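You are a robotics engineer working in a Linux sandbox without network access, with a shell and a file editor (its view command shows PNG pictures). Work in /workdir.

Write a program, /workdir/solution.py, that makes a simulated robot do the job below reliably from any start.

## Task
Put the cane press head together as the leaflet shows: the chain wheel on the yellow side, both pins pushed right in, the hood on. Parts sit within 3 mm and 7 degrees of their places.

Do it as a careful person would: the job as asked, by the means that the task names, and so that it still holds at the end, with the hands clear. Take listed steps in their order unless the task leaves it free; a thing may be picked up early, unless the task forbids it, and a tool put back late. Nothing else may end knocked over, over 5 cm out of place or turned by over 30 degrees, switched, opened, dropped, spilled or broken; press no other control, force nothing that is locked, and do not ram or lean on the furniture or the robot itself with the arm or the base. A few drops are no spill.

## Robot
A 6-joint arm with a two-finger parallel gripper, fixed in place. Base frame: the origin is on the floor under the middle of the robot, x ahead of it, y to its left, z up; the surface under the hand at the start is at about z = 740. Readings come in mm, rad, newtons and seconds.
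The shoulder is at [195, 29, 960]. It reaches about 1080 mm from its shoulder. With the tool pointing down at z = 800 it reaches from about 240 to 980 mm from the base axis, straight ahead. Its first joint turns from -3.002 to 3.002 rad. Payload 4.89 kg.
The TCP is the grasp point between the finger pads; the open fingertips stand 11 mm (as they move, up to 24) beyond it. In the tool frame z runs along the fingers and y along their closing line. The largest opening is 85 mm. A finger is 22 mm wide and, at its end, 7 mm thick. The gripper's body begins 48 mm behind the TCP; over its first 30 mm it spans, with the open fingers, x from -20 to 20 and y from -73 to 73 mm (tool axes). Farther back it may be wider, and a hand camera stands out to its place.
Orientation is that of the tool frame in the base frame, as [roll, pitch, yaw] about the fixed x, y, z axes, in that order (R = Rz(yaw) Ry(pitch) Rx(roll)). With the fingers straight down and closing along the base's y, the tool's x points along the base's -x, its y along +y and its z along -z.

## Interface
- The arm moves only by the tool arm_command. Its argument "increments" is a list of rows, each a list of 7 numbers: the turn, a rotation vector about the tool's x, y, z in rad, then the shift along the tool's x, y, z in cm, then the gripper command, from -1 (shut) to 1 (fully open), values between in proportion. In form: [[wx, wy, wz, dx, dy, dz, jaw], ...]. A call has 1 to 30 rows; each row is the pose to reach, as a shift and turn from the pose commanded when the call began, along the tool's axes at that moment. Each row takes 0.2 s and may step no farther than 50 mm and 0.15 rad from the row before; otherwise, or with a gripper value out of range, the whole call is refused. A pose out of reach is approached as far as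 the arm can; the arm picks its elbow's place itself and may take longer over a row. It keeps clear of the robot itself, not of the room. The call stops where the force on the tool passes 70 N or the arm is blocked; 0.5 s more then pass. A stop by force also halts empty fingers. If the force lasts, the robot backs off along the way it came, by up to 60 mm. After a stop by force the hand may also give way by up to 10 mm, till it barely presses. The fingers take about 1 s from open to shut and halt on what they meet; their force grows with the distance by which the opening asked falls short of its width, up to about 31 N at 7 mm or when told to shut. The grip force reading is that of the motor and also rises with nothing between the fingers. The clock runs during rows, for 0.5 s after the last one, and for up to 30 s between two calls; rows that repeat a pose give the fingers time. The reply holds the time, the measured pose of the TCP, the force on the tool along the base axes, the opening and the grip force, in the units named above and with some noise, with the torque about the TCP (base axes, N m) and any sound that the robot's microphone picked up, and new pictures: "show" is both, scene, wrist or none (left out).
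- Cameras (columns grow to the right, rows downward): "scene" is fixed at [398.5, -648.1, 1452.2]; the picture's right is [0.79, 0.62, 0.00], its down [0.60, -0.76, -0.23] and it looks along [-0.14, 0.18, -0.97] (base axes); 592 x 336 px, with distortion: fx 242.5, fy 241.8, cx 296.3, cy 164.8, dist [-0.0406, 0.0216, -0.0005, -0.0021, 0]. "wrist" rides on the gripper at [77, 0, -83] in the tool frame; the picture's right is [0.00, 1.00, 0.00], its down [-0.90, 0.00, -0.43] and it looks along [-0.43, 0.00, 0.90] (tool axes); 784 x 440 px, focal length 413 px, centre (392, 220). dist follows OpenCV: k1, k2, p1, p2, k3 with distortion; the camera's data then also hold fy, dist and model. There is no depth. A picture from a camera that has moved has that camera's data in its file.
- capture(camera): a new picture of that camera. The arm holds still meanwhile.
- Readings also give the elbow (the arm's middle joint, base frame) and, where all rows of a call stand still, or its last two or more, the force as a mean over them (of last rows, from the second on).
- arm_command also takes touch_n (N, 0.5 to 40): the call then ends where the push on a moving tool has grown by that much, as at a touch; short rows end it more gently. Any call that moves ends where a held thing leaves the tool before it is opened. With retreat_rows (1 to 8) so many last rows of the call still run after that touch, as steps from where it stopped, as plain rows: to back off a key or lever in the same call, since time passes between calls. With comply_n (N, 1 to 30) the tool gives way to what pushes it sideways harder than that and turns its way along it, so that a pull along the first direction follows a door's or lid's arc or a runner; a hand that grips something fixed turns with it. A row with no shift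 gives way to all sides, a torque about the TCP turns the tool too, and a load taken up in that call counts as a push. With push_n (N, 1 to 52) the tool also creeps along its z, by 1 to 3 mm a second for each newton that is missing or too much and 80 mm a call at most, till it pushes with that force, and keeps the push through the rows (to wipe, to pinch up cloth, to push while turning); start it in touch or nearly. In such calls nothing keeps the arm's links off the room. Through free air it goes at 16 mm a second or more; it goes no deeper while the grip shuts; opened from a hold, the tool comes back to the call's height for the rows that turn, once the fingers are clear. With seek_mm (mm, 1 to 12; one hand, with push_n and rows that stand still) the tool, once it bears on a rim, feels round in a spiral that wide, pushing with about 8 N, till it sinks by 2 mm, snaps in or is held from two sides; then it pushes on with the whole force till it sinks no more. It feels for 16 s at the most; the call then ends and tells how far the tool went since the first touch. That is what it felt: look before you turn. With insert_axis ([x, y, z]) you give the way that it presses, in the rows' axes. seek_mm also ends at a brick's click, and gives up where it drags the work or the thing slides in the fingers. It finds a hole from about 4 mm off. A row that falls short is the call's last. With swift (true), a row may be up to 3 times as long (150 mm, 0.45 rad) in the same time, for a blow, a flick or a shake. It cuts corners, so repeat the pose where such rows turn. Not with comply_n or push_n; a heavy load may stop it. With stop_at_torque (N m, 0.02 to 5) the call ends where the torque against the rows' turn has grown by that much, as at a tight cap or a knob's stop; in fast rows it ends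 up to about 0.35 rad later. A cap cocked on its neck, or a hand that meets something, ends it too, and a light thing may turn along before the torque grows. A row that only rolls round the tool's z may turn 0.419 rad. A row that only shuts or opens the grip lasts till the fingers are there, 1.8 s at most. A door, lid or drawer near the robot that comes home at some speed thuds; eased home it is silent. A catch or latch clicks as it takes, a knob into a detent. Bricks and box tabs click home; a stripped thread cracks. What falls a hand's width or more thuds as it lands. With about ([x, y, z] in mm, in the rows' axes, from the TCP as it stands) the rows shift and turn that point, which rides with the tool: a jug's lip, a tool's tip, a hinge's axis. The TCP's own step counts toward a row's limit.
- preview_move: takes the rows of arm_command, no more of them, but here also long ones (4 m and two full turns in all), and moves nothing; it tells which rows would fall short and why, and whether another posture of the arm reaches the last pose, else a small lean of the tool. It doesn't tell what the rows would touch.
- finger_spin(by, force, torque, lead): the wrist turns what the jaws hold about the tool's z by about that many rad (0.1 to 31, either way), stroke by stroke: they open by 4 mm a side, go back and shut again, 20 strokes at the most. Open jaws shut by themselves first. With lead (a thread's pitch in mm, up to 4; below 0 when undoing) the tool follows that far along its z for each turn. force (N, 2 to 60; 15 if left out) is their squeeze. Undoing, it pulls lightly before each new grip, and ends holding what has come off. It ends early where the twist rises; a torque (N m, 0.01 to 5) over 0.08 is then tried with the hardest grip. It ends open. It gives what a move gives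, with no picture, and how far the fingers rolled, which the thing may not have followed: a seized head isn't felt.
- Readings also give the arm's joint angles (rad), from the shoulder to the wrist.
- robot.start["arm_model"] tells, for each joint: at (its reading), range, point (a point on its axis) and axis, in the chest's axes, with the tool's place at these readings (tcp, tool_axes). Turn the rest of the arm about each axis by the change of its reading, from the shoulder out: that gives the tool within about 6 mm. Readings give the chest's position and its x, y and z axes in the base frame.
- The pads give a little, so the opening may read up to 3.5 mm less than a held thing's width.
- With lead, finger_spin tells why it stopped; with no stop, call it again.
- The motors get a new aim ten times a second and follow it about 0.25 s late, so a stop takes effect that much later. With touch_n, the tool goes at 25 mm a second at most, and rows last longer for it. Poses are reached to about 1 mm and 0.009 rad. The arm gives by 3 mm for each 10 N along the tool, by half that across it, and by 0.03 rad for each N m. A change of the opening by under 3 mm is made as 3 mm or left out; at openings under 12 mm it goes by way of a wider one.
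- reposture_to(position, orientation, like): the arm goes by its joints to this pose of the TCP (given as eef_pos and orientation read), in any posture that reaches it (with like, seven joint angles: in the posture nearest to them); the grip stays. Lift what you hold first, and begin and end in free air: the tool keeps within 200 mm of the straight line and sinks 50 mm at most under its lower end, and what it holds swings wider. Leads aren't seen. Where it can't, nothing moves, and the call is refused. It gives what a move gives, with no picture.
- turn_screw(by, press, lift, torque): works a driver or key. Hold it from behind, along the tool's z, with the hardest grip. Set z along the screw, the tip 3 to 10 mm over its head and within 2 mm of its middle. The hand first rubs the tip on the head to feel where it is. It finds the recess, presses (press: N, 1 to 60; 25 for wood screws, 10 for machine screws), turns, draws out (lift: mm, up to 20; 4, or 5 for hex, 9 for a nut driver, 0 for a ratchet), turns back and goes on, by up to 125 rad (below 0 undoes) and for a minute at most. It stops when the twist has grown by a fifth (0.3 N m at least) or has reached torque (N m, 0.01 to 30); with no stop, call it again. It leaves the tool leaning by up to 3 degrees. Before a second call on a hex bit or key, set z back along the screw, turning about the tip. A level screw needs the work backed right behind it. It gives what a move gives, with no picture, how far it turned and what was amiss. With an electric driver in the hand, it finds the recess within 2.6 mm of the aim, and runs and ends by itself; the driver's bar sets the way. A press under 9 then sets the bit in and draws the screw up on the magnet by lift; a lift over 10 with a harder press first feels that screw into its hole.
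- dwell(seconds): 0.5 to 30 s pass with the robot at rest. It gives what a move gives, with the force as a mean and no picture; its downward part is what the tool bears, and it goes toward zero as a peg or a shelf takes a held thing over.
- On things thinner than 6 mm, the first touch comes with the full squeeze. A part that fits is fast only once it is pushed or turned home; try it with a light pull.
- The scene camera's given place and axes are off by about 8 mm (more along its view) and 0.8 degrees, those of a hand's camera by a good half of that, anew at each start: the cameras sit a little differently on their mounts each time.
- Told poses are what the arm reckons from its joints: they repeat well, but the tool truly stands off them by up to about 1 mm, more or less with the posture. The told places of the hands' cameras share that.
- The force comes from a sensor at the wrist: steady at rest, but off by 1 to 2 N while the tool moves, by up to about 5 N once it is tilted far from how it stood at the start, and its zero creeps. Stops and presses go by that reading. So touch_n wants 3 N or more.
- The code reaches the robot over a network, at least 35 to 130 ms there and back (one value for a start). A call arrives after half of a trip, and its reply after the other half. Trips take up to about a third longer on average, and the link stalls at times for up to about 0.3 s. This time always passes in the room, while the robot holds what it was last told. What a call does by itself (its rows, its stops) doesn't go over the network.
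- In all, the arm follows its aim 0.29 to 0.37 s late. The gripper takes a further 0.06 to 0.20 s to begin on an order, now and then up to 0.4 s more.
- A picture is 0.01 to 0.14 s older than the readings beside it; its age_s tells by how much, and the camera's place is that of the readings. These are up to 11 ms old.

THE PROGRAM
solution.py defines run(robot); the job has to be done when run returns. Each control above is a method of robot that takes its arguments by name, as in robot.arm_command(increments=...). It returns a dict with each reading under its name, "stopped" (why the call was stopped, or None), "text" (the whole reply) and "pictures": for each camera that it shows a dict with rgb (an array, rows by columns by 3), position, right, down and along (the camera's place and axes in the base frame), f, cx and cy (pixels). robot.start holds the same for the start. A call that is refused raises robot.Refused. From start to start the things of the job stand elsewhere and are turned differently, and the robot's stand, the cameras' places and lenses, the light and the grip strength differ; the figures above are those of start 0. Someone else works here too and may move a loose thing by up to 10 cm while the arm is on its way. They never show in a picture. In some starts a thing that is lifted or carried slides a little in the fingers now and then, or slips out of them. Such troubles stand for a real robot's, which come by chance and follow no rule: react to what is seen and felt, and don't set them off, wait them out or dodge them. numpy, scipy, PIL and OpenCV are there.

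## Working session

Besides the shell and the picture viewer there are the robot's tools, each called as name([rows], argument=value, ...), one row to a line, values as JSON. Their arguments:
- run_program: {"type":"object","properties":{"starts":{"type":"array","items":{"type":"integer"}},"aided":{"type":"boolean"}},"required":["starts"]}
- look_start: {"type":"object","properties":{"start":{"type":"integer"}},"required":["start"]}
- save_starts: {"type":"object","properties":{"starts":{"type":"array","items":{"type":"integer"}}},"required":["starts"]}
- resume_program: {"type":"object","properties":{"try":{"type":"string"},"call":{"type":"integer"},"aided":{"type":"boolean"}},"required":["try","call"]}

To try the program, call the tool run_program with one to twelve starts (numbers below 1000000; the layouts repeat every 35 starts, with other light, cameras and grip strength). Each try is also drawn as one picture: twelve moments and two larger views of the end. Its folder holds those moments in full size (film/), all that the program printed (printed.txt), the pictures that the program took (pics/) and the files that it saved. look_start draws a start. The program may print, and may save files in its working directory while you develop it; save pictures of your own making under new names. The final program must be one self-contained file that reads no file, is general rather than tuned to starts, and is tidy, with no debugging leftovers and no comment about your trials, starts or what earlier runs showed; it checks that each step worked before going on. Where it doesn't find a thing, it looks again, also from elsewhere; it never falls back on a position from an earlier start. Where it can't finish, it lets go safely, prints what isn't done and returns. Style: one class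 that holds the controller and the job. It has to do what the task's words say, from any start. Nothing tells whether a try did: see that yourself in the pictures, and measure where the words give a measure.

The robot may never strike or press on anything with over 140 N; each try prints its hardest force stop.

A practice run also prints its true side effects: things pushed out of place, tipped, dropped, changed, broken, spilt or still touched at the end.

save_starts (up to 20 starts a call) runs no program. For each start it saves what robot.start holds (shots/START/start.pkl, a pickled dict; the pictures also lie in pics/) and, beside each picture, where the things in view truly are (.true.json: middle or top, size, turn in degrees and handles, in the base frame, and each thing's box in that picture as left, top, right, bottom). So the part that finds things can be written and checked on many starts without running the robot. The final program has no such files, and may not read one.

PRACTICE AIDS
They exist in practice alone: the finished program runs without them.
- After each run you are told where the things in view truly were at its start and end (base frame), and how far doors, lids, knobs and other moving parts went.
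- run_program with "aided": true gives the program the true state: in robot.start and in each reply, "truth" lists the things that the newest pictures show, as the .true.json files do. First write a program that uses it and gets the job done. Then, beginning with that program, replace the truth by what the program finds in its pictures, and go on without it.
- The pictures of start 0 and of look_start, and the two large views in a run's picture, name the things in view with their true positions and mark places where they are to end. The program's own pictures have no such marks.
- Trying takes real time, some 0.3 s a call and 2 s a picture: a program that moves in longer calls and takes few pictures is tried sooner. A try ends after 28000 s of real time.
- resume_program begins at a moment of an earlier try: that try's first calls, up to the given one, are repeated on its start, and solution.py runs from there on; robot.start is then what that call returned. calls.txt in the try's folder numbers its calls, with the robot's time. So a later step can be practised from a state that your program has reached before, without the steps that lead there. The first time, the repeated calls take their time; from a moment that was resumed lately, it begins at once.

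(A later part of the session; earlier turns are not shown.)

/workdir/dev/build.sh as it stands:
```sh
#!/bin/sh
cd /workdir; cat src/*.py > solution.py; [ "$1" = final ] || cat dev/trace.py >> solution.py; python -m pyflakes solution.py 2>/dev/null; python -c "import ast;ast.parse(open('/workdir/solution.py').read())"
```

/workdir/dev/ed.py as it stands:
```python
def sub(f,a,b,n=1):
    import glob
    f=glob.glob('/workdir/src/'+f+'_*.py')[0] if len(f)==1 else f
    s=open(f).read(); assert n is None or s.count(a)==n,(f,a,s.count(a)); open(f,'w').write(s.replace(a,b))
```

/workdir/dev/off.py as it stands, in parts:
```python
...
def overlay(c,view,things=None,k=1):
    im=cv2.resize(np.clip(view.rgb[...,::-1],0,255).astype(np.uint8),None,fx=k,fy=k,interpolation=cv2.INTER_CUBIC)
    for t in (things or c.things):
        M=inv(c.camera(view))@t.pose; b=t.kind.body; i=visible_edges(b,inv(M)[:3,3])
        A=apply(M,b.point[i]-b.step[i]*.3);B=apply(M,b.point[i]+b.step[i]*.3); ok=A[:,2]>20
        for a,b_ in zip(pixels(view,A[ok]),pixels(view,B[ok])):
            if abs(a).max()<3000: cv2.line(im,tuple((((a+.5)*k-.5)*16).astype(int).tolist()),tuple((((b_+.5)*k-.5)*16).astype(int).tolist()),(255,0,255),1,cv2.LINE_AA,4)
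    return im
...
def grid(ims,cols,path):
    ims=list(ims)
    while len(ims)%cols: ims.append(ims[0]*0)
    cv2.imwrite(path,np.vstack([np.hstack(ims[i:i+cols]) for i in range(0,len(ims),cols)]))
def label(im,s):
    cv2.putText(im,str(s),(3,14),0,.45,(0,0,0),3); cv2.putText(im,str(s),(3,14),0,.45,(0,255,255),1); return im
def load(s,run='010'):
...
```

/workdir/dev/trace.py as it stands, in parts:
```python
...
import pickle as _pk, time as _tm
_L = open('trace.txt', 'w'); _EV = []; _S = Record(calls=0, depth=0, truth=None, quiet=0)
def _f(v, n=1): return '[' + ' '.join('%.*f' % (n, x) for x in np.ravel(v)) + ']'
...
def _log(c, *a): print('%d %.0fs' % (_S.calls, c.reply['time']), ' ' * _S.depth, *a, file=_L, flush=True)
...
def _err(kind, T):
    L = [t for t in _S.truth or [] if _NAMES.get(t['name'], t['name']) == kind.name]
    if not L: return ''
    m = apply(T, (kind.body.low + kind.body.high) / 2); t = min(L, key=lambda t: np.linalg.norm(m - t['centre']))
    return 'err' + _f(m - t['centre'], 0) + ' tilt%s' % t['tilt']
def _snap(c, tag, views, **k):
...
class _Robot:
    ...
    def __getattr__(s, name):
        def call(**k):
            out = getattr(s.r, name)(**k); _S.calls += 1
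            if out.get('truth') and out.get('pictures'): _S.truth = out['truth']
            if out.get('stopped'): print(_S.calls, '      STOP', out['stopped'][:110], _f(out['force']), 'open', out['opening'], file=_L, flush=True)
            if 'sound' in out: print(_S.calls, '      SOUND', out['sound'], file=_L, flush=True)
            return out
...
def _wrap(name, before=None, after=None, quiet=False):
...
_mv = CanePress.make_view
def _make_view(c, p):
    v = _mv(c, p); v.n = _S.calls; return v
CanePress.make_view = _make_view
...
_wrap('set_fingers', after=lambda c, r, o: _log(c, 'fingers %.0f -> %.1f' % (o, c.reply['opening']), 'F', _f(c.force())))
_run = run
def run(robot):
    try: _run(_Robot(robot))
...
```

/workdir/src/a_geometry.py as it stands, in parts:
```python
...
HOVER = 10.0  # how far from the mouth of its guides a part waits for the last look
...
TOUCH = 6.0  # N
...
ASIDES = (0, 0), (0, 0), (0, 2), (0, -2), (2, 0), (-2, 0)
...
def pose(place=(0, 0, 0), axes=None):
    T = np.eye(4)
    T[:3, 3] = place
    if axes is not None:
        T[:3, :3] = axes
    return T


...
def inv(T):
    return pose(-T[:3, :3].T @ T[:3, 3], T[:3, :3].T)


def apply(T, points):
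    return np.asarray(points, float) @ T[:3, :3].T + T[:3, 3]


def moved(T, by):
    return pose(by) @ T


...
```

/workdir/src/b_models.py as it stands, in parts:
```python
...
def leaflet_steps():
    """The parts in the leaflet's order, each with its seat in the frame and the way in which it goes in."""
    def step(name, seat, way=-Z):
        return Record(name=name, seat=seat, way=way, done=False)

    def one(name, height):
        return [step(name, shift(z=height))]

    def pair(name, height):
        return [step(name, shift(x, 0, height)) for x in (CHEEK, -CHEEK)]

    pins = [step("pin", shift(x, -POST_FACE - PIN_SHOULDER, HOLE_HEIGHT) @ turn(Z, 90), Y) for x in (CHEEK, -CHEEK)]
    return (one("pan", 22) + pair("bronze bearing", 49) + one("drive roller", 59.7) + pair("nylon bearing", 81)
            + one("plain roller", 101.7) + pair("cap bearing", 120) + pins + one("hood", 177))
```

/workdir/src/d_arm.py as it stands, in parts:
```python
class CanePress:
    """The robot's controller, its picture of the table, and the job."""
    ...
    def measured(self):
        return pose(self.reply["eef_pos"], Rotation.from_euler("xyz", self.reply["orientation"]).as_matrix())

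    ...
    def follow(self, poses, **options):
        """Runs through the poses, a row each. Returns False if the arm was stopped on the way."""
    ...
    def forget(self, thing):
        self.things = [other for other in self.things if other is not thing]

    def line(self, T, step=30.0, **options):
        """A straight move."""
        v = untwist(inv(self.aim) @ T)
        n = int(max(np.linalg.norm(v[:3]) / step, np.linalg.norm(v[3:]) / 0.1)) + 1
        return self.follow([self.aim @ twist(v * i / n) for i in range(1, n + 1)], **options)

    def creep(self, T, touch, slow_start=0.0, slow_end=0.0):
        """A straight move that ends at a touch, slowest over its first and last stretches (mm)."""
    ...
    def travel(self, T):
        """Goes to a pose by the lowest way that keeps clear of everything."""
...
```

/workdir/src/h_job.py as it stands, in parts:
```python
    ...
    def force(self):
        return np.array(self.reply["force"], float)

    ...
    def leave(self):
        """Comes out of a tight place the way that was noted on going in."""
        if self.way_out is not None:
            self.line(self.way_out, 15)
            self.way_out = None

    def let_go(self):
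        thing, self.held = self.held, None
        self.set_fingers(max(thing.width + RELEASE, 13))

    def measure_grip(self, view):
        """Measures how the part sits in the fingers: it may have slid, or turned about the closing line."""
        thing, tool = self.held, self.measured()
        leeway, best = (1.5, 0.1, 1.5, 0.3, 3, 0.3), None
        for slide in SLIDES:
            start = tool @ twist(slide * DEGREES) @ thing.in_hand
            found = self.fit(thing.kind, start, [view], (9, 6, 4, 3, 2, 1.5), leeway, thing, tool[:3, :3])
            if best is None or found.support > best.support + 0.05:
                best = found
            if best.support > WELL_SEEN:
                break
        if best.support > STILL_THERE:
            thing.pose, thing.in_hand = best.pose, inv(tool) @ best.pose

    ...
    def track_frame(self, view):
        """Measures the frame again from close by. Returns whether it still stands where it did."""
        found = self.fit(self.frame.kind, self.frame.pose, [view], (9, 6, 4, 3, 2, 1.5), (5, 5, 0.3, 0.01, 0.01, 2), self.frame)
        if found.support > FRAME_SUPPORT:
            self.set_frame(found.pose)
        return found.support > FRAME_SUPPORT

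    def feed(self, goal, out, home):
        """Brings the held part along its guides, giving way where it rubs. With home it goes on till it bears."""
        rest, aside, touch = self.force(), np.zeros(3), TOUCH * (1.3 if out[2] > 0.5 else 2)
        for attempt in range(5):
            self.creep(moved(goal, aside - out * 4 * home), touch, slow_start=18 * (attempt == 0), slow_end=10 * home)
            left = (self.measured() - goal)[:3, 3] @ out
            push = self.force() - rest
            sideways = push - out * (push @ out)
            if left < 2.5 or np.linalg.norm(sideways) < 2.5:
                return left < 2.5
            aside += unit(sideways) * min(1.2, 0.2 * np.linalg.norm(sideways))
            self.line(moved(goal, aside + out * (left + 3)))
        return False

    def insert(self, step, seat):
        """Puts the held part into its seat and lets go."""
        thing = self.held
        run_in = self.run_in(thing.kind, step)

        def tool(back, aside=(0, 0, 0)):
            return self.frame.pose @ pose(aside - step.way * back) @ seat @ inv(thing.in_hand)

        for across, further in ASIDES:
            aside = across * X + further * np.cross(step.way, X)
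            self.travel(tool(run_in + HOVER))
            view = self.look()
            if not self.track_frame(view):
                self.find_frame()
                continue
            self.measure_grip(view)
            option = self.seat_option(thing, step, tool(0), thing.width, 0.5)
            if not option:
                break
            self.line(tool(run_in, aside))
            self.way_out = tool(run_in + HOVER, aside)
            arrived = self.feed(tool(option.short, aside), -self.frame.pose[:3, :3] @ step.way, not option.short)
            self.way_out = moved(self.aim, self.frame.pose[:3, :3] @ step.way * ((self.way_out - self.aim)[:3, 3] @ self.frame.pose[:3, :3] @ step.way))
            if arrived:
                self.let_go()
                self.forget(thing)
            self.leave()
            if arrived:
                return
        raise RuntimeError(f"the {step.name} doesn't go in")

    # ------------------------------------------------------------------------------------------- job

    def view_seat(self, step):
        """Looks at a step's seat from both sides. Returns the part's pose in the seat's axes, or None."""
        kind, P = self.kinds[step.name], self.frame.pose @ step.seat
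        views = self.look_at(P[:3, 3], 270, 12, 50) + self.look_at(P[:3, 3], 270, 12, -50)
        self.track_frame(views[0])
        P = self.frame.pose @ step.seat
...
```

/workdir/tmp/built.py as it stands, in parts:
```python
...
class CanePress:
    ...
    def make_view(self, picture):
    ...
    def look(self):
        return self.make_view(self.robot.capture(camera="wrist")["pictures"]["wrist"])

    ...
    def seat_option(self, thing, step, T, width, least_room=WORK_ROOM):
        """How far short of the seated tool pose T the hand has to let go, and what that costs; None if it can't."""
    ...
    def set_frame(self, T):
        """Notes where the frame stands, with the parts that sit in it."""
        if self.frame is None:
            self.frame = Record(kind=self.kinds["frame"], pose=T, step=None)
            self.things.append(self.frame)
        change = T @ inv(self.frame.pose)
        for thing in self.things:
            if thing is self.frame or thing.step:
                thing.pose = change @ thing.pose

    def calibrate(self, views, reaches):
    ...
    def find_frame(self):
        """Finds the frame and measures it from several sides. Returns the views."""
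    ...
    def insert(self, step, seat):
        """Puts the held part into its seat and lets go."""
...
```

View /workdir/runs/011_start4/film.png

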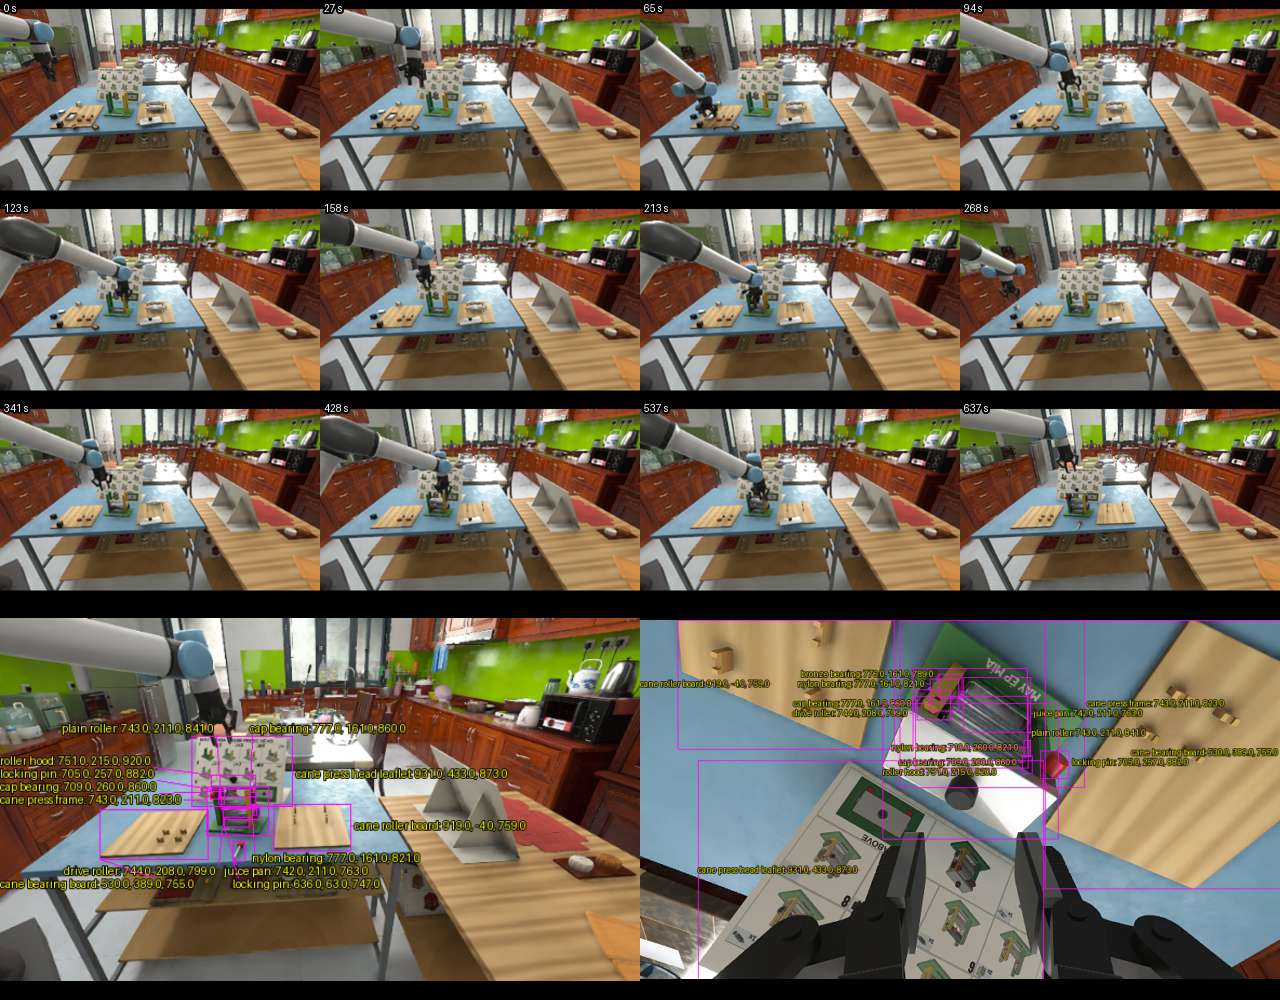

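```bash
cd /workdir; cat > dev/tr.sh <<'E'
#!/bin/sh
# tr.sh run from-pattern [lines]
sed -n "/$2/,\$p" /workdir/runs/$1/trace.txt | grep -v "^[0-9]* [0-9]*s *\(inspect\|pick\|insert\|calibrate\|track_frame\|measure_grip\|view_seat\)" | sed -E 's/the force on the tool changed.*lies on the r/touch/; s/ +/ /g; s/-0\.0/0/g; s/0\.0 /0 /g' | cut -c1-140 | head -${3:-60}
E
chmod +x dev/tr.sh; dev/tr.sh 011_start4 "do pin" 70; echo; dev/tr.sh 011_start0 "do pin" 60 | grep -v "fit frame"
```

```text
227 484s do pin cpu 36
231 492s identify pin sup 0.70 len 664 match 0.64 merit 0.45 err[-0 -1 -0] tilt90[-157 -156 29] up[02 0.13 0.99]
231 492s direct cost 2.1 lean 1/0 short 0 open 36 w 20
233 497s fit pin sup 0.65 len 499 err[0 -1 -0] tilt90 moved [0.2 -0.1 0 0 0 -0.9]
235 501s creep True left [-0.4 0.3 0] F [-0.1 -0.5 0]
236 502s fingers 0 -> 19.8 F [-0.5 -0.1 -0.2]
239 507s fit frame sup 0.40 len 636 err[1 0 -0] tilt0 moved [-1.8 1.0 0.1 0 0 1.1]
239 507s fit pin sup 0.27 len 423 err[-0 -1 -1] tilt91 moved [0.1 0 -0.3 0 0 -0.1]
239 507s fit pin sup 0.22 len 447 err[-0 -1 -7] tilt91 moved [-0.3 0 -0.2 0 1.5 -0.1]
239 507s fit pin sup 0.20 len 438 err[-3 -3 -2] tilt91 moved [0.3 0 -0.3 0 0.5 -0.2]
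239 507s fit pin sup 0.16 len 416 err[3 1 -3] tilt91 moved [-0.5 0 -0.5 0 1.5 -0.1]
239 507s fit pin sup 0.32 len 492 err[-4 -3 -10] tilt91 moved [0.1 0 0 0 2.1 0.0]
239 507s fit pin sup 0.24 len 392 err[1 0 7] tilt91 moved [-1.1 0 -0.3 0 0.4 -0.1]
239 507s fit pin sup 0.21 len 440 err[-0 -1 -11] tilt91 moved [-0.1 0 -0.3 0 -0.6 0.0]
241 STOP stopped in row 22: touch [-0.6 -1.3 0.4] open 19.8
241 515s creep False left [0.1 -10.9 0.2] F [0.7 -1.2 0.4]
244 518s fit frame sup 0.51 len 1454 err[0 -1 -0] tilt0 moved [0.8 -1.2 0 0 0 -0.9]
244 518s fit pin sup 0.32 len 475 err[13 9 -32] tilt150 moved [0.2 0 0 0 -2.0 0]
244 518s fit pin sup 0.35 len 468 err[14 10 -35] tilt150 moved [0.4 0 0.8 0 -4.1 0.2]
244 518s fit pin sup 0.26 len 485 err[10 7 -33] tilt150 moved [-0.2 0 0 0 -3.6 0]
244 518s fit pin sup 0.24 len 480 err[17 12 -32] tilt150 moved [0.6 0 0.3 0 -1.5 0.0]
244 518s fit pin sup 0.27 len 444 err[10 7 -41] tilt150 moved [-0.1 0 0.2 0 0 -0.1]
244 518s fit pin sup 0.20 len 425 err[16 11 -25] tilt150 moved [0.4 0 -0.3 0 -0.1 -0.1]
244 518s fit pin sup 0.23 len 449 err[15 11 -44] tilt150 moved [0 0 -0.8 0 -1.0 -0.1]
246 STOP stopped in row 23: touch [-0.7 -0.6 0.1] open 19.8
246 526s creep False left [0.3 -8.4 0.1] F [0.1 -0.9 0.1]
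249 529s fit frame sup 0.54 len 1336 err[0 -1 -0] tilt0 moved [0 0.3 0 0 0 0.0]
249 529s fit pin sup 0.31 len 466 err[14 10 -35] tilt149 moved [0.5 0 -0.1 0 0.4 -0.1]
249 529s fit pin sup 0.17 len 463 err[15 10 -39] tilt149 moved [0.6 0 0.2 0 0.6 -0.1]
249 529s fit pin sup 0.29 len 484 err[11 7 -33] tilt149 moved [0.1 0 0.6 0 -3.2 0.0]
249 529s fit pin sup 0.26 len 453 err[18 12 -32] tilt149 moved [0.8 0 0.4 0 -1.2 0.0]
249 529s fit pin sup 0.25 len 455 err[10 7 -43] tilt149 moved [-0.5 0 -0.7 0 0.3 0.0]
249 529s fit pin sup 0.33 len 402 err[16 11 -25] tilt149 moved [0 0 -0.4 0 -2.2 -0.1]
249 529s fit pin sup 0.18 len 448 err[16 11 -43] tilt149 moved [0.2 0 0.2 0 -0.8 -0.2]
251 STOP stopped in row 24: touch [-0.9 -1.0 -0.1] open 19.8
251 537s creep False left [0.1 -7.9 0.6] F [0.3 -1.3 -0.1]
254 540s fit frame sup 0.51 len 1330 err[0 -1 -0] tilt0 moved [0.2 -0.1 0.1 0 0 -0.2]
254 540s fit pin sup 0.26 len 492 err[16 11 -35] tilt152 moved [0.1 0 0.1 0 1.1 -0.2]
254 540s fit pin sup 0.22 len 461 err[17 12 -39] tilt152 moved [0.7 0 0.3 0 0.1 -0.2]
254 540s fit pin sup 0.25 len 475 err[13 9 -36] tilt152 moved [0.2 0 -0.2 0 0.4 -0.2]
254 540s fit pin sup 0.30 len 473 err[19 13 -32] tilt152 moved [-0.3 0 0.5 0 -1.0 0.0]
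254 540s fit pin sup 0.25 len 454 err[13 9 -42] tilt152 moved [0.3 0 0.2 0 -0.3 -0.2]
254 540s fit pin sup 0.33 len 413 err[17 12 -25] tilt152 moved [-0.2 0 -0.3 0 -1.5 0.0]
254 540s fit pin sup 0.26 len 449 err[18 12 -45] tilt152 moved [-0.1 0 -1.0 0 -0.3 -0.2]
256 STOP stopped in row 25: touch [-0.7 -0.6 0.7] open 19.8
256 548s creep False left [0.6 -5.3 1.0] F [0.1 -0.9 0.7]
257 550s fingers 29 -> 29.3 F [0 -0.3 0.0]
262 559s fit frame sup 0.63 len 1963 err[0 -1 0] tilt0 moved [0.3 -0.4 0 0 0 -0.1]
262 559s fit pin sup 0.19 len 436 err[138 94 136] tilt84 moved [-0.2 -0.6 0 0 0 -0.5]
262 559s do pin cpu 41
266 567s identify pin sup 0.67 len 610 match 0.67 merit 0.43 err[0 -2 1] tilt90[-216 -168 30] up[0.01 0.31 0.95]
266 567s direct cost 1.9 lean 0/0 short 0 open 36 w 20
268 571s fit pin sup 0.65 len 496 err[0 -2 1] tilt90 moved [0.1 -0.1 0 0 0 0.3]
270 575s creep True left [-0.2 0.3 0.0] F [0.2 -0.3 -0.4]
271 577s fingers 0 -> 19.8 F [-0.2 -0.3 -0.1]
274 580s fit frame sup 0.64 len 701 err[1 -1 0] tilt0 moved [-0.1 1.3 -0.1 0 0 -0.1]
274 580s fit pin sup 0.33 len 425 err[-0 -0 1] tilt89 moved [-0.3 0 -0.1 0 -0.4 0.1]
274 580s fit pin sup 0.30 len 433 err[-0 -0 -2] tilt89 moved [-0.3 0.1 0.7 0 -1.3 0.3]
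274 580s fit pin sup 0.30 len 441 err[-3 -2 1] tilt89 moved [0.2 0 0 0 -0.4 0.1]
274 580s fit pin sup 0.29 len 394 err[3 2 3] tilt89 moved [0 0 0.1 0 -2.2 0.1]
274 580s fit pin sup 0.27 len 476 err[-4 -2 -6] tilt89 moved [-0.3 0.1 0.8 0 -0.3 0.6]
274 580s fit pin sup 0.32 len 389 err[2 1 8] tilt89 moved [-0.6 0 -1.2 0 0 -0.2]
274 580s fit pin sup 0.18 len 442 err[-0 0 -7] tilt89 moved [-0.1 0.1 1.2 0 -2.0 0.5]
276 STOP stopped in row 24: touch [-0.6 -0.2 -1.6] open 19.8
276 588s creep False left [-0.7 -5.6 -0.7] F [-0.2 -0.6 -1.6]
277 589s fingers 29 -> 29.3 F [-0.3 0 -0.1]
282 598s fit frame sup 0.55 len 1820 err[3 -2 1] tilt0 moved [1.8 0.7 0 0 0 0.1]
282 598s fit pin sup 0.33 len 458 err[4 0 4] tilt90 moved [0.2 -0.3 -2.9 0 -0.3 -1.5]
282 598s do hood cpu 44
286 607s identify hood sup 0.50 len 2186 match 0.86 merit 0.48 err[0 -1 0] tilt0[268 -126 31] up[00 0.01 1.00]

213 478s do pin cpu 37
217 487s identify pin sup 0.73 len 618 match 0.83 merit 0.47 err[0 -1 1] tilt90[-188 -151 30] up[0.00 04 1.00]
217 487s direct cost 2.1 lean 0/0 short 0 open 36 w 20
219 492s fit pin sup 0.63 len 580 err[-0 -1 1] tilt90 moved [-0.1 -0.1 0 0 0 -0.3]
221 497s creep True left [0.4 -0.3 0.1] F [-0.5 0.1 0.5]
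222 498s fingers 0 -> 19.5 F [-0.1 -0.2 0.3]
225 503s fit pin sup 0.68 len 417 err[1 -1 1] tilt90 moved [0.4 -0.1 0.1 0 -0.2 -0.2]
227 STOP stopped in row 26: touch [-0.2 0.6 0.0] open 19.5
227 511s creep False left [0 -5.7 -0.3] F [-0.3 -0.5 0]
228 513s fingers 29 -> 29.1 F [0.3 0.5 0.1]
233 522s fit pin sup 0.76 len 475 err[-0 -2 1] tilt90 moved [-1.1 0.1 -0.4 0.1 -0.5 -0.4]
233 522s do pin cpu 40
237 530s identify pin sup 0.70 len 641 match 0.65 merit 0.43 err[0 -2 1] tilt90[-247 -145 29] up[0.01 -0.13 0.99]
237 530s direct cost 2.2 lean 0/0 short 0 open 36 w 20
239 535s fit pin sup 0.61 len 580 err[0 -2 1] tilt90 moved [0.1 0.1 0 0 0 -0.4]
241 540s creep True left [0.2 0.3 0.1] F [-0.2 0.5 0.9]
242 541s fingers 0 -> 19.5 F [0.4 -0.2 0.7]
245 546s fit pin sup 0.53 len 431 err[0 -1 1] tilt90 moved [0.2 -0.1 0.2 0 0.4 -0.1]
247 STOP stopped in row 26: touch [-0.1 -0.1 0.1] open 19.5
247 554s creep False left [-0.3 -5.6 -0.3] F [0.1 0 0.1]
248 555s fingers 29 -> 29.1 F [0.3 -0.1 0.6]
253 564s fit pin sup 0.75 len 443 err[0 -1 1] tilt90 moved [-1.7 0.8 -0.3 0.1 -1.1 -1.0]
253 564s do hood cpu 44
257 574s identify hood sup 0.51 len 2130 match 0.89 merit 0.49 err[1 -1 -1] tilt0[196 -194 28] up[00 0.01 1.00]
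257 574s direct cost 0.5 lean 0/0 short 0 open 42 w 26
259 577s fit hood sup 0.55 len 1833 err[1 -1 -1] tilt0 moved [0.2 -0.2 -0.1 0 0 0.1]
261 581s creep True left [0.2 0.4 -0.2] F [-0.3 0 0.6]
262 582s fingers 0 -> 25.9 F [-0.1 0.2 1.0]
265 588s fit hood sup 0.53 len 1966 err[2 -1 -1] tilt1 moved [0 0.4 0.6 0.8 -0.1 -0.1]
267 STOP stopped in row 15: touch [0.4 0.6 0.5] open 25.9
267 593s creep False left [-0.1 0.2 4.2] F [-0.7 -0.1 0.5]
268 594s fingers 35 -> 34.7 F [0.5 0.2 0.3]
273 603s fit hood sup 0.50 len 2294 err[2 -1 -1] tilt0 moved [-0.5 0.4 1.3 -2.6 0.2 0.5]
```

```bash
cd /workdir; export OMP_NUM_THREADS=1 OPENBLAS_NUM_THREADS=1; sed -i 's/; s\/-0\\.0\/0\/g; s\/0\\.0 \/0 \/g//' dev/tr.sh; cat dev/tr.sh | tail -1; cat > dev/ev.py <<'E'
# replays logged events offline
from off import *
import json,glob
def events(run):
    d=pickle.load(open(f'/workdir/runs/{run}/events.pkl','rb')); c=CanePress(Record(start=d['start'])); c.run=run; c.cache={}
    return c,d['events']
def view_of(c,n,fingers):
    key=(n,fingers,tuple(c.table_tint))
    if key not in c.cache:
        p=json.load(open(f'/workdir/runs/{c.run}/pics/{n:03d}_wrist.json')); p['rgb']=cv2.imread(f'/workdir/runs/{c.run}/pics/{n:03d}_wrist.png')[...,::-1]
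        v=c.make_view(p); v.fingers=fingers; v.n=n; c.cache[key]=v
    return c.cache[key]
def restore(c,e):
    c.mount_error,c.table_tint,c.table_z,c.table_edge=e['mount_error'],e['tint'],e['table_z'],e['edge']; c.held=None; c.things=[]
    for n,T,seated,held in e['things']:
        K=c.kinds['pin'].stand if n=='stand1' else c.kinds['drive roller'].stand if n=='stand0' else c.kinds[n]
        t=Record(kind=K,pose=T,step=seated or None); c.things.append(t)
        if held: c.held=t; t.in_hand=inv(e['tool'])@T
        if n=='frame': c.frame=t
    return [view_of(c,*v) for v in e['views']]
def at(E,call,kind=None,k=0): return [e for e in E if e['call']==call and (kind is None or e['kind']==kind)][k]
def res(c,e,key='pose'): return Record(kind=c.kinds[e['kind']],pose=e[key])
E
cat > tmp/e1.py <<'E'
sys_path=__import__('sys').path.insert(0,'/workdir/dev')
from ev import *
ims=[]
for run,call in [('011_start4',239),('011_start0',225),('011_start4',282),('011_start0',253)]:
    c,E=events(run); e=at(E,call,'pin'); V=restore(c,e); f=at(E,call,'frame')
    ims.append(label(overlay(c,V[-1 if call>250 else 0],[res(c,e),res(c,f)]),f'{run} {call}'))
grid(ims,2,'tmp/a.png')
E
python tmp/e1.py; dev/tr.sh 011_start4 "do hood" 40; grep -m1 -A3 "^40 " runs/011_start0/calls.txt; python -c "
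import pickle
d=pickle.load(open('/workdir/runs/007_start17/log.pkl','rb'));L=d if isinstance(d,list) else d['log']
for e in L[::-1]:
    t=[t for t in e['truth'] if 'pan' in t['name']]
    if t: print(t);break
"
```

```text
sed -n "/$2/,\$p" /workdir/runs/$1/trace.txt | grep -v "^[0-9]* [0-9]*s *\(inspect\|pick\|insert\|calibrate\|track_frame\|measure_grip\|view_seat\)" | sed -E 's/the force on the tool changed.*lies on the r/touch/; s/ +/ /g' | cut -c1-140 | head -${3:-60}
282 598s do hood cpu 44
286 607s identify hood sup 0.50 len 2186 match 0.86 merit 0.48 err[0 -1 0] tilt0[268 -126 31] up[-0.00 0.01 1.00]
286 607s direct cost 0.2 lean 0/0 short 0 open 42 w 26
288 609s fit hood sup 0.47 len 1678 err[0 -1 0] tilt0 moved [0.0 -0.4 -0.0 0.0 -0.0 -0.4]
290 613s creep True left [-0.1 0.4 0.3] F [0.1 0.2 0.1]
291 615s fingers 0 -> 25.8 F [-0.6 0.4 2.0]
294 620s fit frame sup 0.53 len 1660 err[2 1 3] tilt0 moved [-3.3 1.4 -0.0 0.0 -0.0 0.1]
294 620s fit hood sup 0.21 len 1768 err[0 1 -1] tilt0 moved [-0.1 0.0 -1.1 -0.1 0.6 0.6]
294 620s fit hood sup 0.26 len 1739 err[-1 -0 -1] tilt0 moved [-0.1 1.1 3.5 4.1 0.4 0.4]
294 620s fit hood sup 0.30 len 1830 err[-3 -2 -2] tilt0 moved [-0.0 -0.2 -2.0 -1.8 0.2 -0.1]
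294 620s fit hood sup 0.22 len 1685 err[3 2 -1] tilt0 moved [0.0 0.9 -0.9 4.3 0.1 0.1]
294 620s fit hood sup 0.24 len 1764 err[-2 -1 -0] tilt0 moved [-0.0 -1.7 -0.5 -3.5 0.0 -0.1]
294 620s fit hood sup 0.18 len 1745 err[3 3 -0] tilt0 moved [-0.0 1.2 -0.7 2.9 -0.0 0.0]
294 620s fit hood sup 0.16 len 1706 err[1 1 -10] tilt0 moved [-0.0 -1.0 0.1 -0.0 -0.0 -0.0]
296 626s creep True left [0.0 0.6 -4.9] F [0.3 -0.1 -1.6]
297 627s fingers 35 -> 35.0 F [0.1 -0.2 -0.3]
302 635s fit frame sup 0.22 len 2311 err[6 3 10] tilt0 moved [-0.1 4.0 0.0 -0.0 -0.0 1.1]
302 635s fit hood sup 0.26 len 2455 err[-4 -3 18] tilt10 moved [0.3 0.8 -1.7 1.7 -2.6 -0.1]
40 89.9 s arm_command
41 93.0 s arm_command
42 94.4 s arm_command
43 94.6 s capture
[{'name': 'juice pan', 'centre': [656.0, -189.0, 763.0], 'size': [88.0, 56.0, 20.0], 'yaw': -88.0, 'tilt': 0, 'foot_top_z': [753.0, 773.0]}]Traceback (most recent call last):
  File "/workdir/tmp/e1.py", line 5, in <module>
    c,E=events(run); e=at(E,call,'pin'); V=restore(c,e); f=at(E,call,'frame')
                                           ~~~~~~~^^^^^
  File "/workdir/dev/ev.py", line 20, in restore
    return [view_of(c,*v) for v in e['views']]
            ~~~~~~~^^^^^^
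  File "/workdir/dev/ev.py", line 10, in view_of
    p=json.load(open(f'/workdir/runs/{c.run}/pics/{n:03d}_wrist.json')); p['rgb']=cv2.imread(f'/workdir/runs/{c.run}/pics/{n:03d}_wrist.png')[...,::-1]
                ~~~~^^^^^^^^^^^^^^^^^^^^^^^^^^^^^^^^^^^^^^^^^^^^^^^^^^
FileNotFoundError: [Errno 2] No such file or directory: '/workdir/runs/011_start4/pics/239_wrist.json'
```

View /workdir/tmp/a.png

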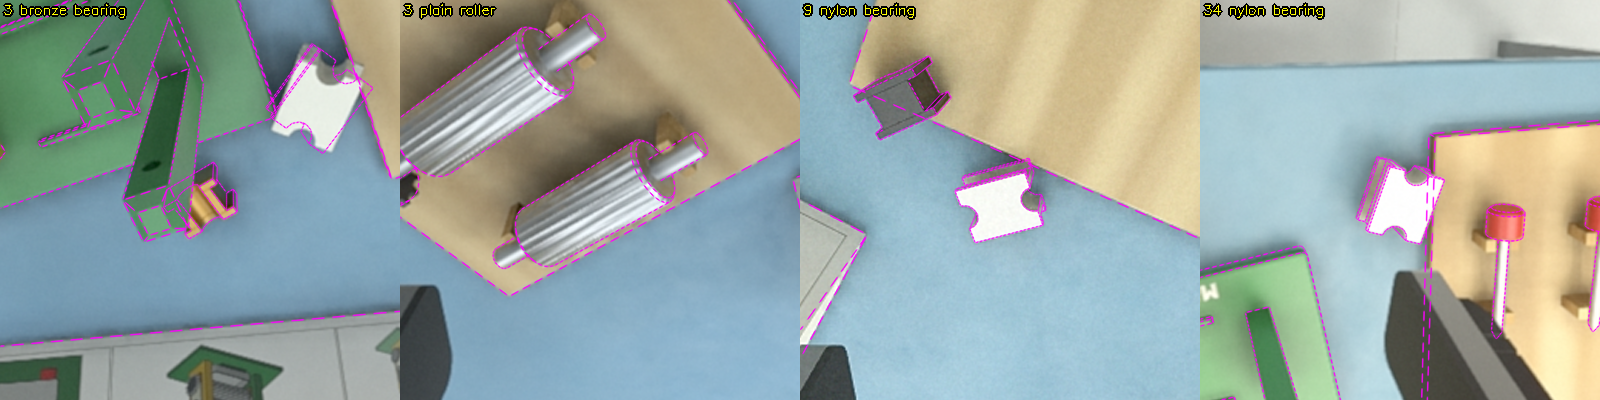

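```bash
cd /workdir; export OMP_NUM_THREADS=1 OPENBLAS_NUM_THREADS=1; ls runs/011_start4/pics | wc -l; ls runs/011_start4/pics | tr '\n' ' ' | cut -c1-500; echo; ls runs/011_start4/pics | tail -4; python - <<'E'
import pickle,numpy as np
E=pickle.load(open('/workdir/runs/011_start4/events.pkl','rb'))['events']
print([(e['call'],'%.0e'%abs(np.linalg.det(e['pose'][:3,:3])-1)) for e in E if e['kind']=='frame' and e['tag']=='fit'][-10:])
E
```

```text
188
000_scene.json 000_scene.png 000_wrist.json 000_wrist.png 002_wrist.json 002_wrist.png 005_wrist.json 005_wrist.png 007_wrist.json 007_wrist.png 010_wrist.json 010_wrist.png 012_wrist.json 012_wrist.png 015_wrist.json 015_wrist.png 017_wrist.json 017_wrist.png 019_wrist.json 019_wrist.png 022_wrist.json 022_wrist.png 024_wrist.json 024_wrist.png 027_wrist.json 027_wrist.png 029_wrist.json 029_wrist.png 031_wrist.json 031_wrist.png 034_wrist.json 034_wrist.png 036_wrist.json 036_wrist.png 039_wri

344_wrist.json
344_wrist.png
346_wrist.json
346_wrist.png
[(227, '2e-05'), (239, '6e-05'), (244, '2e-04'), (249, '5e-04'), (254, '2e-03'), (262, '5e-03'), (274, '1e-02'), (282, '4e-02'), (294, '1e-01'), (302, '5e-01')]
```

```bash
cd /workdir; export OMP_NUM_THREADS=1 OPENBLAS_NUM_THREADS=1; PYTHONPATH=dev python - <<'E'
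from ed import sub
sub('dev/ev.py',"c.cache={}\n","""c.cache={}
    caps=[int(l.split()[0]) for l in open(f'/workdir/runs/{run}/calls.txt') if 'capture' in l]
    files=sorted(glob.glob(f'/workdir/runs/{run}/pics/*_wrist.png'),key=lambda f:int(os.path.basename(f).split('_')[0]))[1:]
    assert len(caps)==len(files),(len(caps),len(files)); c.files=dict(zip(caps,files))
""")
sub('dev/ev.py',"p=json.load(open(f'/workdir/runs/{c.run}/pics/{n:03d}_wrist.json')); p['rgb']=cv2.imread(f'/workdir/runs/{c.run}/pics/{n:03d}_wrist.png')[...,::-1]","p=json.load(open(c.files[n][:-3]+'json')); p['rgb']=cv2.imread(c.files[n])[...,::-1]")
E
sed -i "s/('011_start4',282)/('011_start4',249)/" tmp/e1.py; python tmp/e1.py
```

```text
(no output)
```

View /workdir/tmp/a.png

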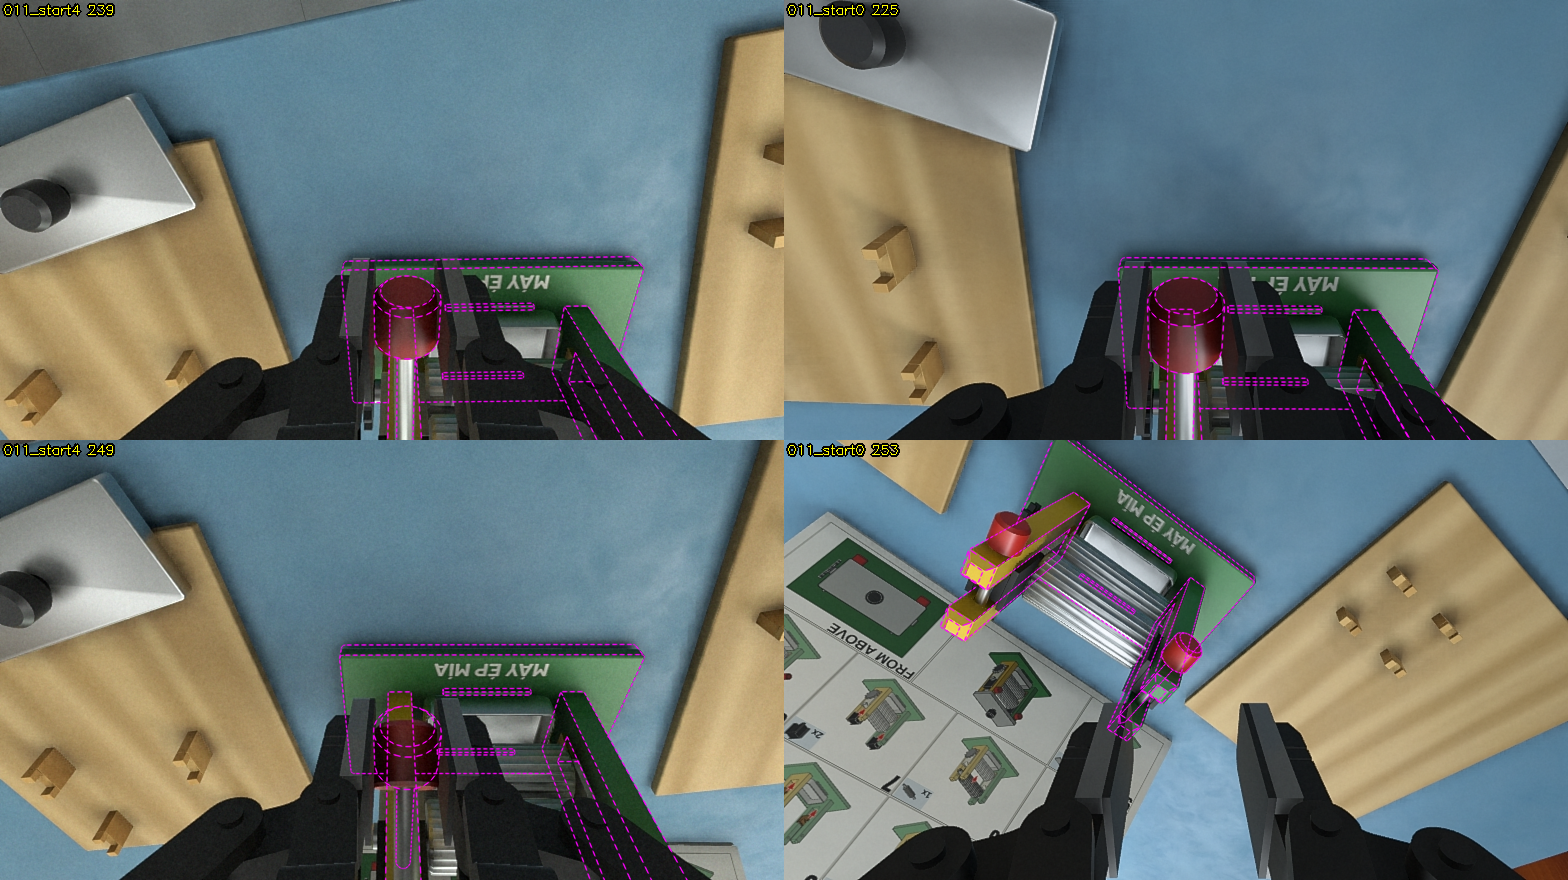

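```bash
cd /workdir; export OMP_NUM_THREADS=1 OPENBLAS_NUM_THREADS=1; PYTHONPATH=dev python - <<'E'
from ed import sub
sub('g','''        change = T @ inv(self.frame.pose)
        for thing in self.things:
            if thing is self.frame or thing.step:
                thing.pose = change @ thing.pose
''','''        self.frame.pose = T
        for thing in self.things:
            if thing.step:
                thing.pose = T @ thing.step.seat
''')
sub('b','one("pan", 22)','one("pan", 23)')
sub('b','one("drive roller", 59.7)','one("drive roller", 59.5)')
sub('b','one("plain roller", 101.7)','one("plain roller", 101.5)')
sub('h','''        leeway, best = (1.5, 0.1, 1.5, 0.3, 3, 0.3), None''','''        leeway, best = (1, 0.5, 0.5, 0.3, 1, 0.3), None''')
sub('h','''found.support > best.support + 0.05''','''found.support > max(0.4, best.support + 0.12)''')
s=open('src/h_job.py').read()
i=s.index('    def feed('); j=s.index('    # ------------------------------------------------------------------------------------------- job')
s=s[:i]+'''    def insert(self, step, seat):
        """Puts the held part into its seat and lets go."""
        thing, level = self.held, not step.way[2]
        run_in = self.run_in(thing.kind, step)

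        def tool(back, aside=(0, 0, 0)):
            return self.frame.pose @ pose(aside - step.way * back) @ seat @ inv(thing.in_hand)

        for across, further in ASIDES:
            aside = across * X + further * np.cross(step.way, X)
            self.travel(tool(-45, 58 * Z) if level else tool(run_in + HOVER))
            view = self.look()
            if not self.track_frame(view):
                self.find_frame()
                continue
            self.measure_grip(view)
            option = self.seat_option(thing, step, tool(0), thing.width, 0.5)
            if not option:
                break
            if level:
                self.line(tool(run_in + HOVER, 58 * Z))
                self.line(tool(run_in + HOVER, aside), 20)
            self.line(tool(run_in, aside))
            way = self.frame.pose[:3, :3] @ step.way
            self.way_out = tool(run_in + HOVER, aside)
            self.creep(tool(option.short or -4, aside), TOUCH * (2 if level else 1.3), 18, 0 if option.short else 10)
            arrived = (tool(option.short) - self.measured())[:3, 3] @ way < 2.5
            if arrived and level:
                self.follow([moved(self.aim, way * 1.5), moved(self.aim, way * 3), moved(self.aim, way * 3)])
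            if arrived:
                self.let_go()
                self.forget(thing)
            self.leave()
            if arrived:
                return
        raise RuntimeError(f"the {step.name} doesn't go in")

'''+s[j:]
open('src/h_job.py','w').write(s)
sub('dev/trace.py',"out['stopped'][:110], _f(out['force']), 'open', out['opening'], file=_L, flush=True)","out['stopped'][:60], _f(out['force']), 'open', out['opening'], file=_L, flush=True); print(_S.calls, out['text'], file=_T, flush=True)")
sub('dev/trace.py',"if 'sound' in out: print(_S.calls, '      SOUND', out['sound'], file=_L, flush=True)","if set(out) - _KEYS: print(_S.calls, '      EXTRA', {k: out[k] for k in set(out) - _KEYS}, file=_L, flush=True)")
sub('dev/trace.py',"_EV = [];","_T = open('stops.txt', 'w'); _KEYS = {'stopped', 'text', 'time', 'eef_pos', 'orientation', 'force', 'ft_torque', 'opening', 'finger_force', 'joint angles', 'elbow', 'chest position', 'chest axes', 'pictures', 'truth'}; _EV = [];")
sub('dev/trace.py',"_run = run\n","_wrap('let_go', before=lambda c: _log(c, 'let go F', _f(c.frame.pose[:3, :3].T @ c.force()), 'at', _f(apply(inv(c.frame.pose), c.held.pose[:3, 3]))))\n_run = run\n")
sub('dev/trace.py',"    return 'err' + _f(m - t['centre'], 0) + ' tilt%s' % t['tilt']","    return 'err' + _f(_S.c.frame.pose[:3, :3].T @ (m - t['centre']) if _S.c.frame else m - t['centre'], 0) + ' tilt%s' % t['tilt']")
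sub('dev/trace.py',"v = _mv(c, p); v.n","_S.c = c; v = _mv(c, p); v.n")
E
dev/build.sh
```

```text
(no output)
```

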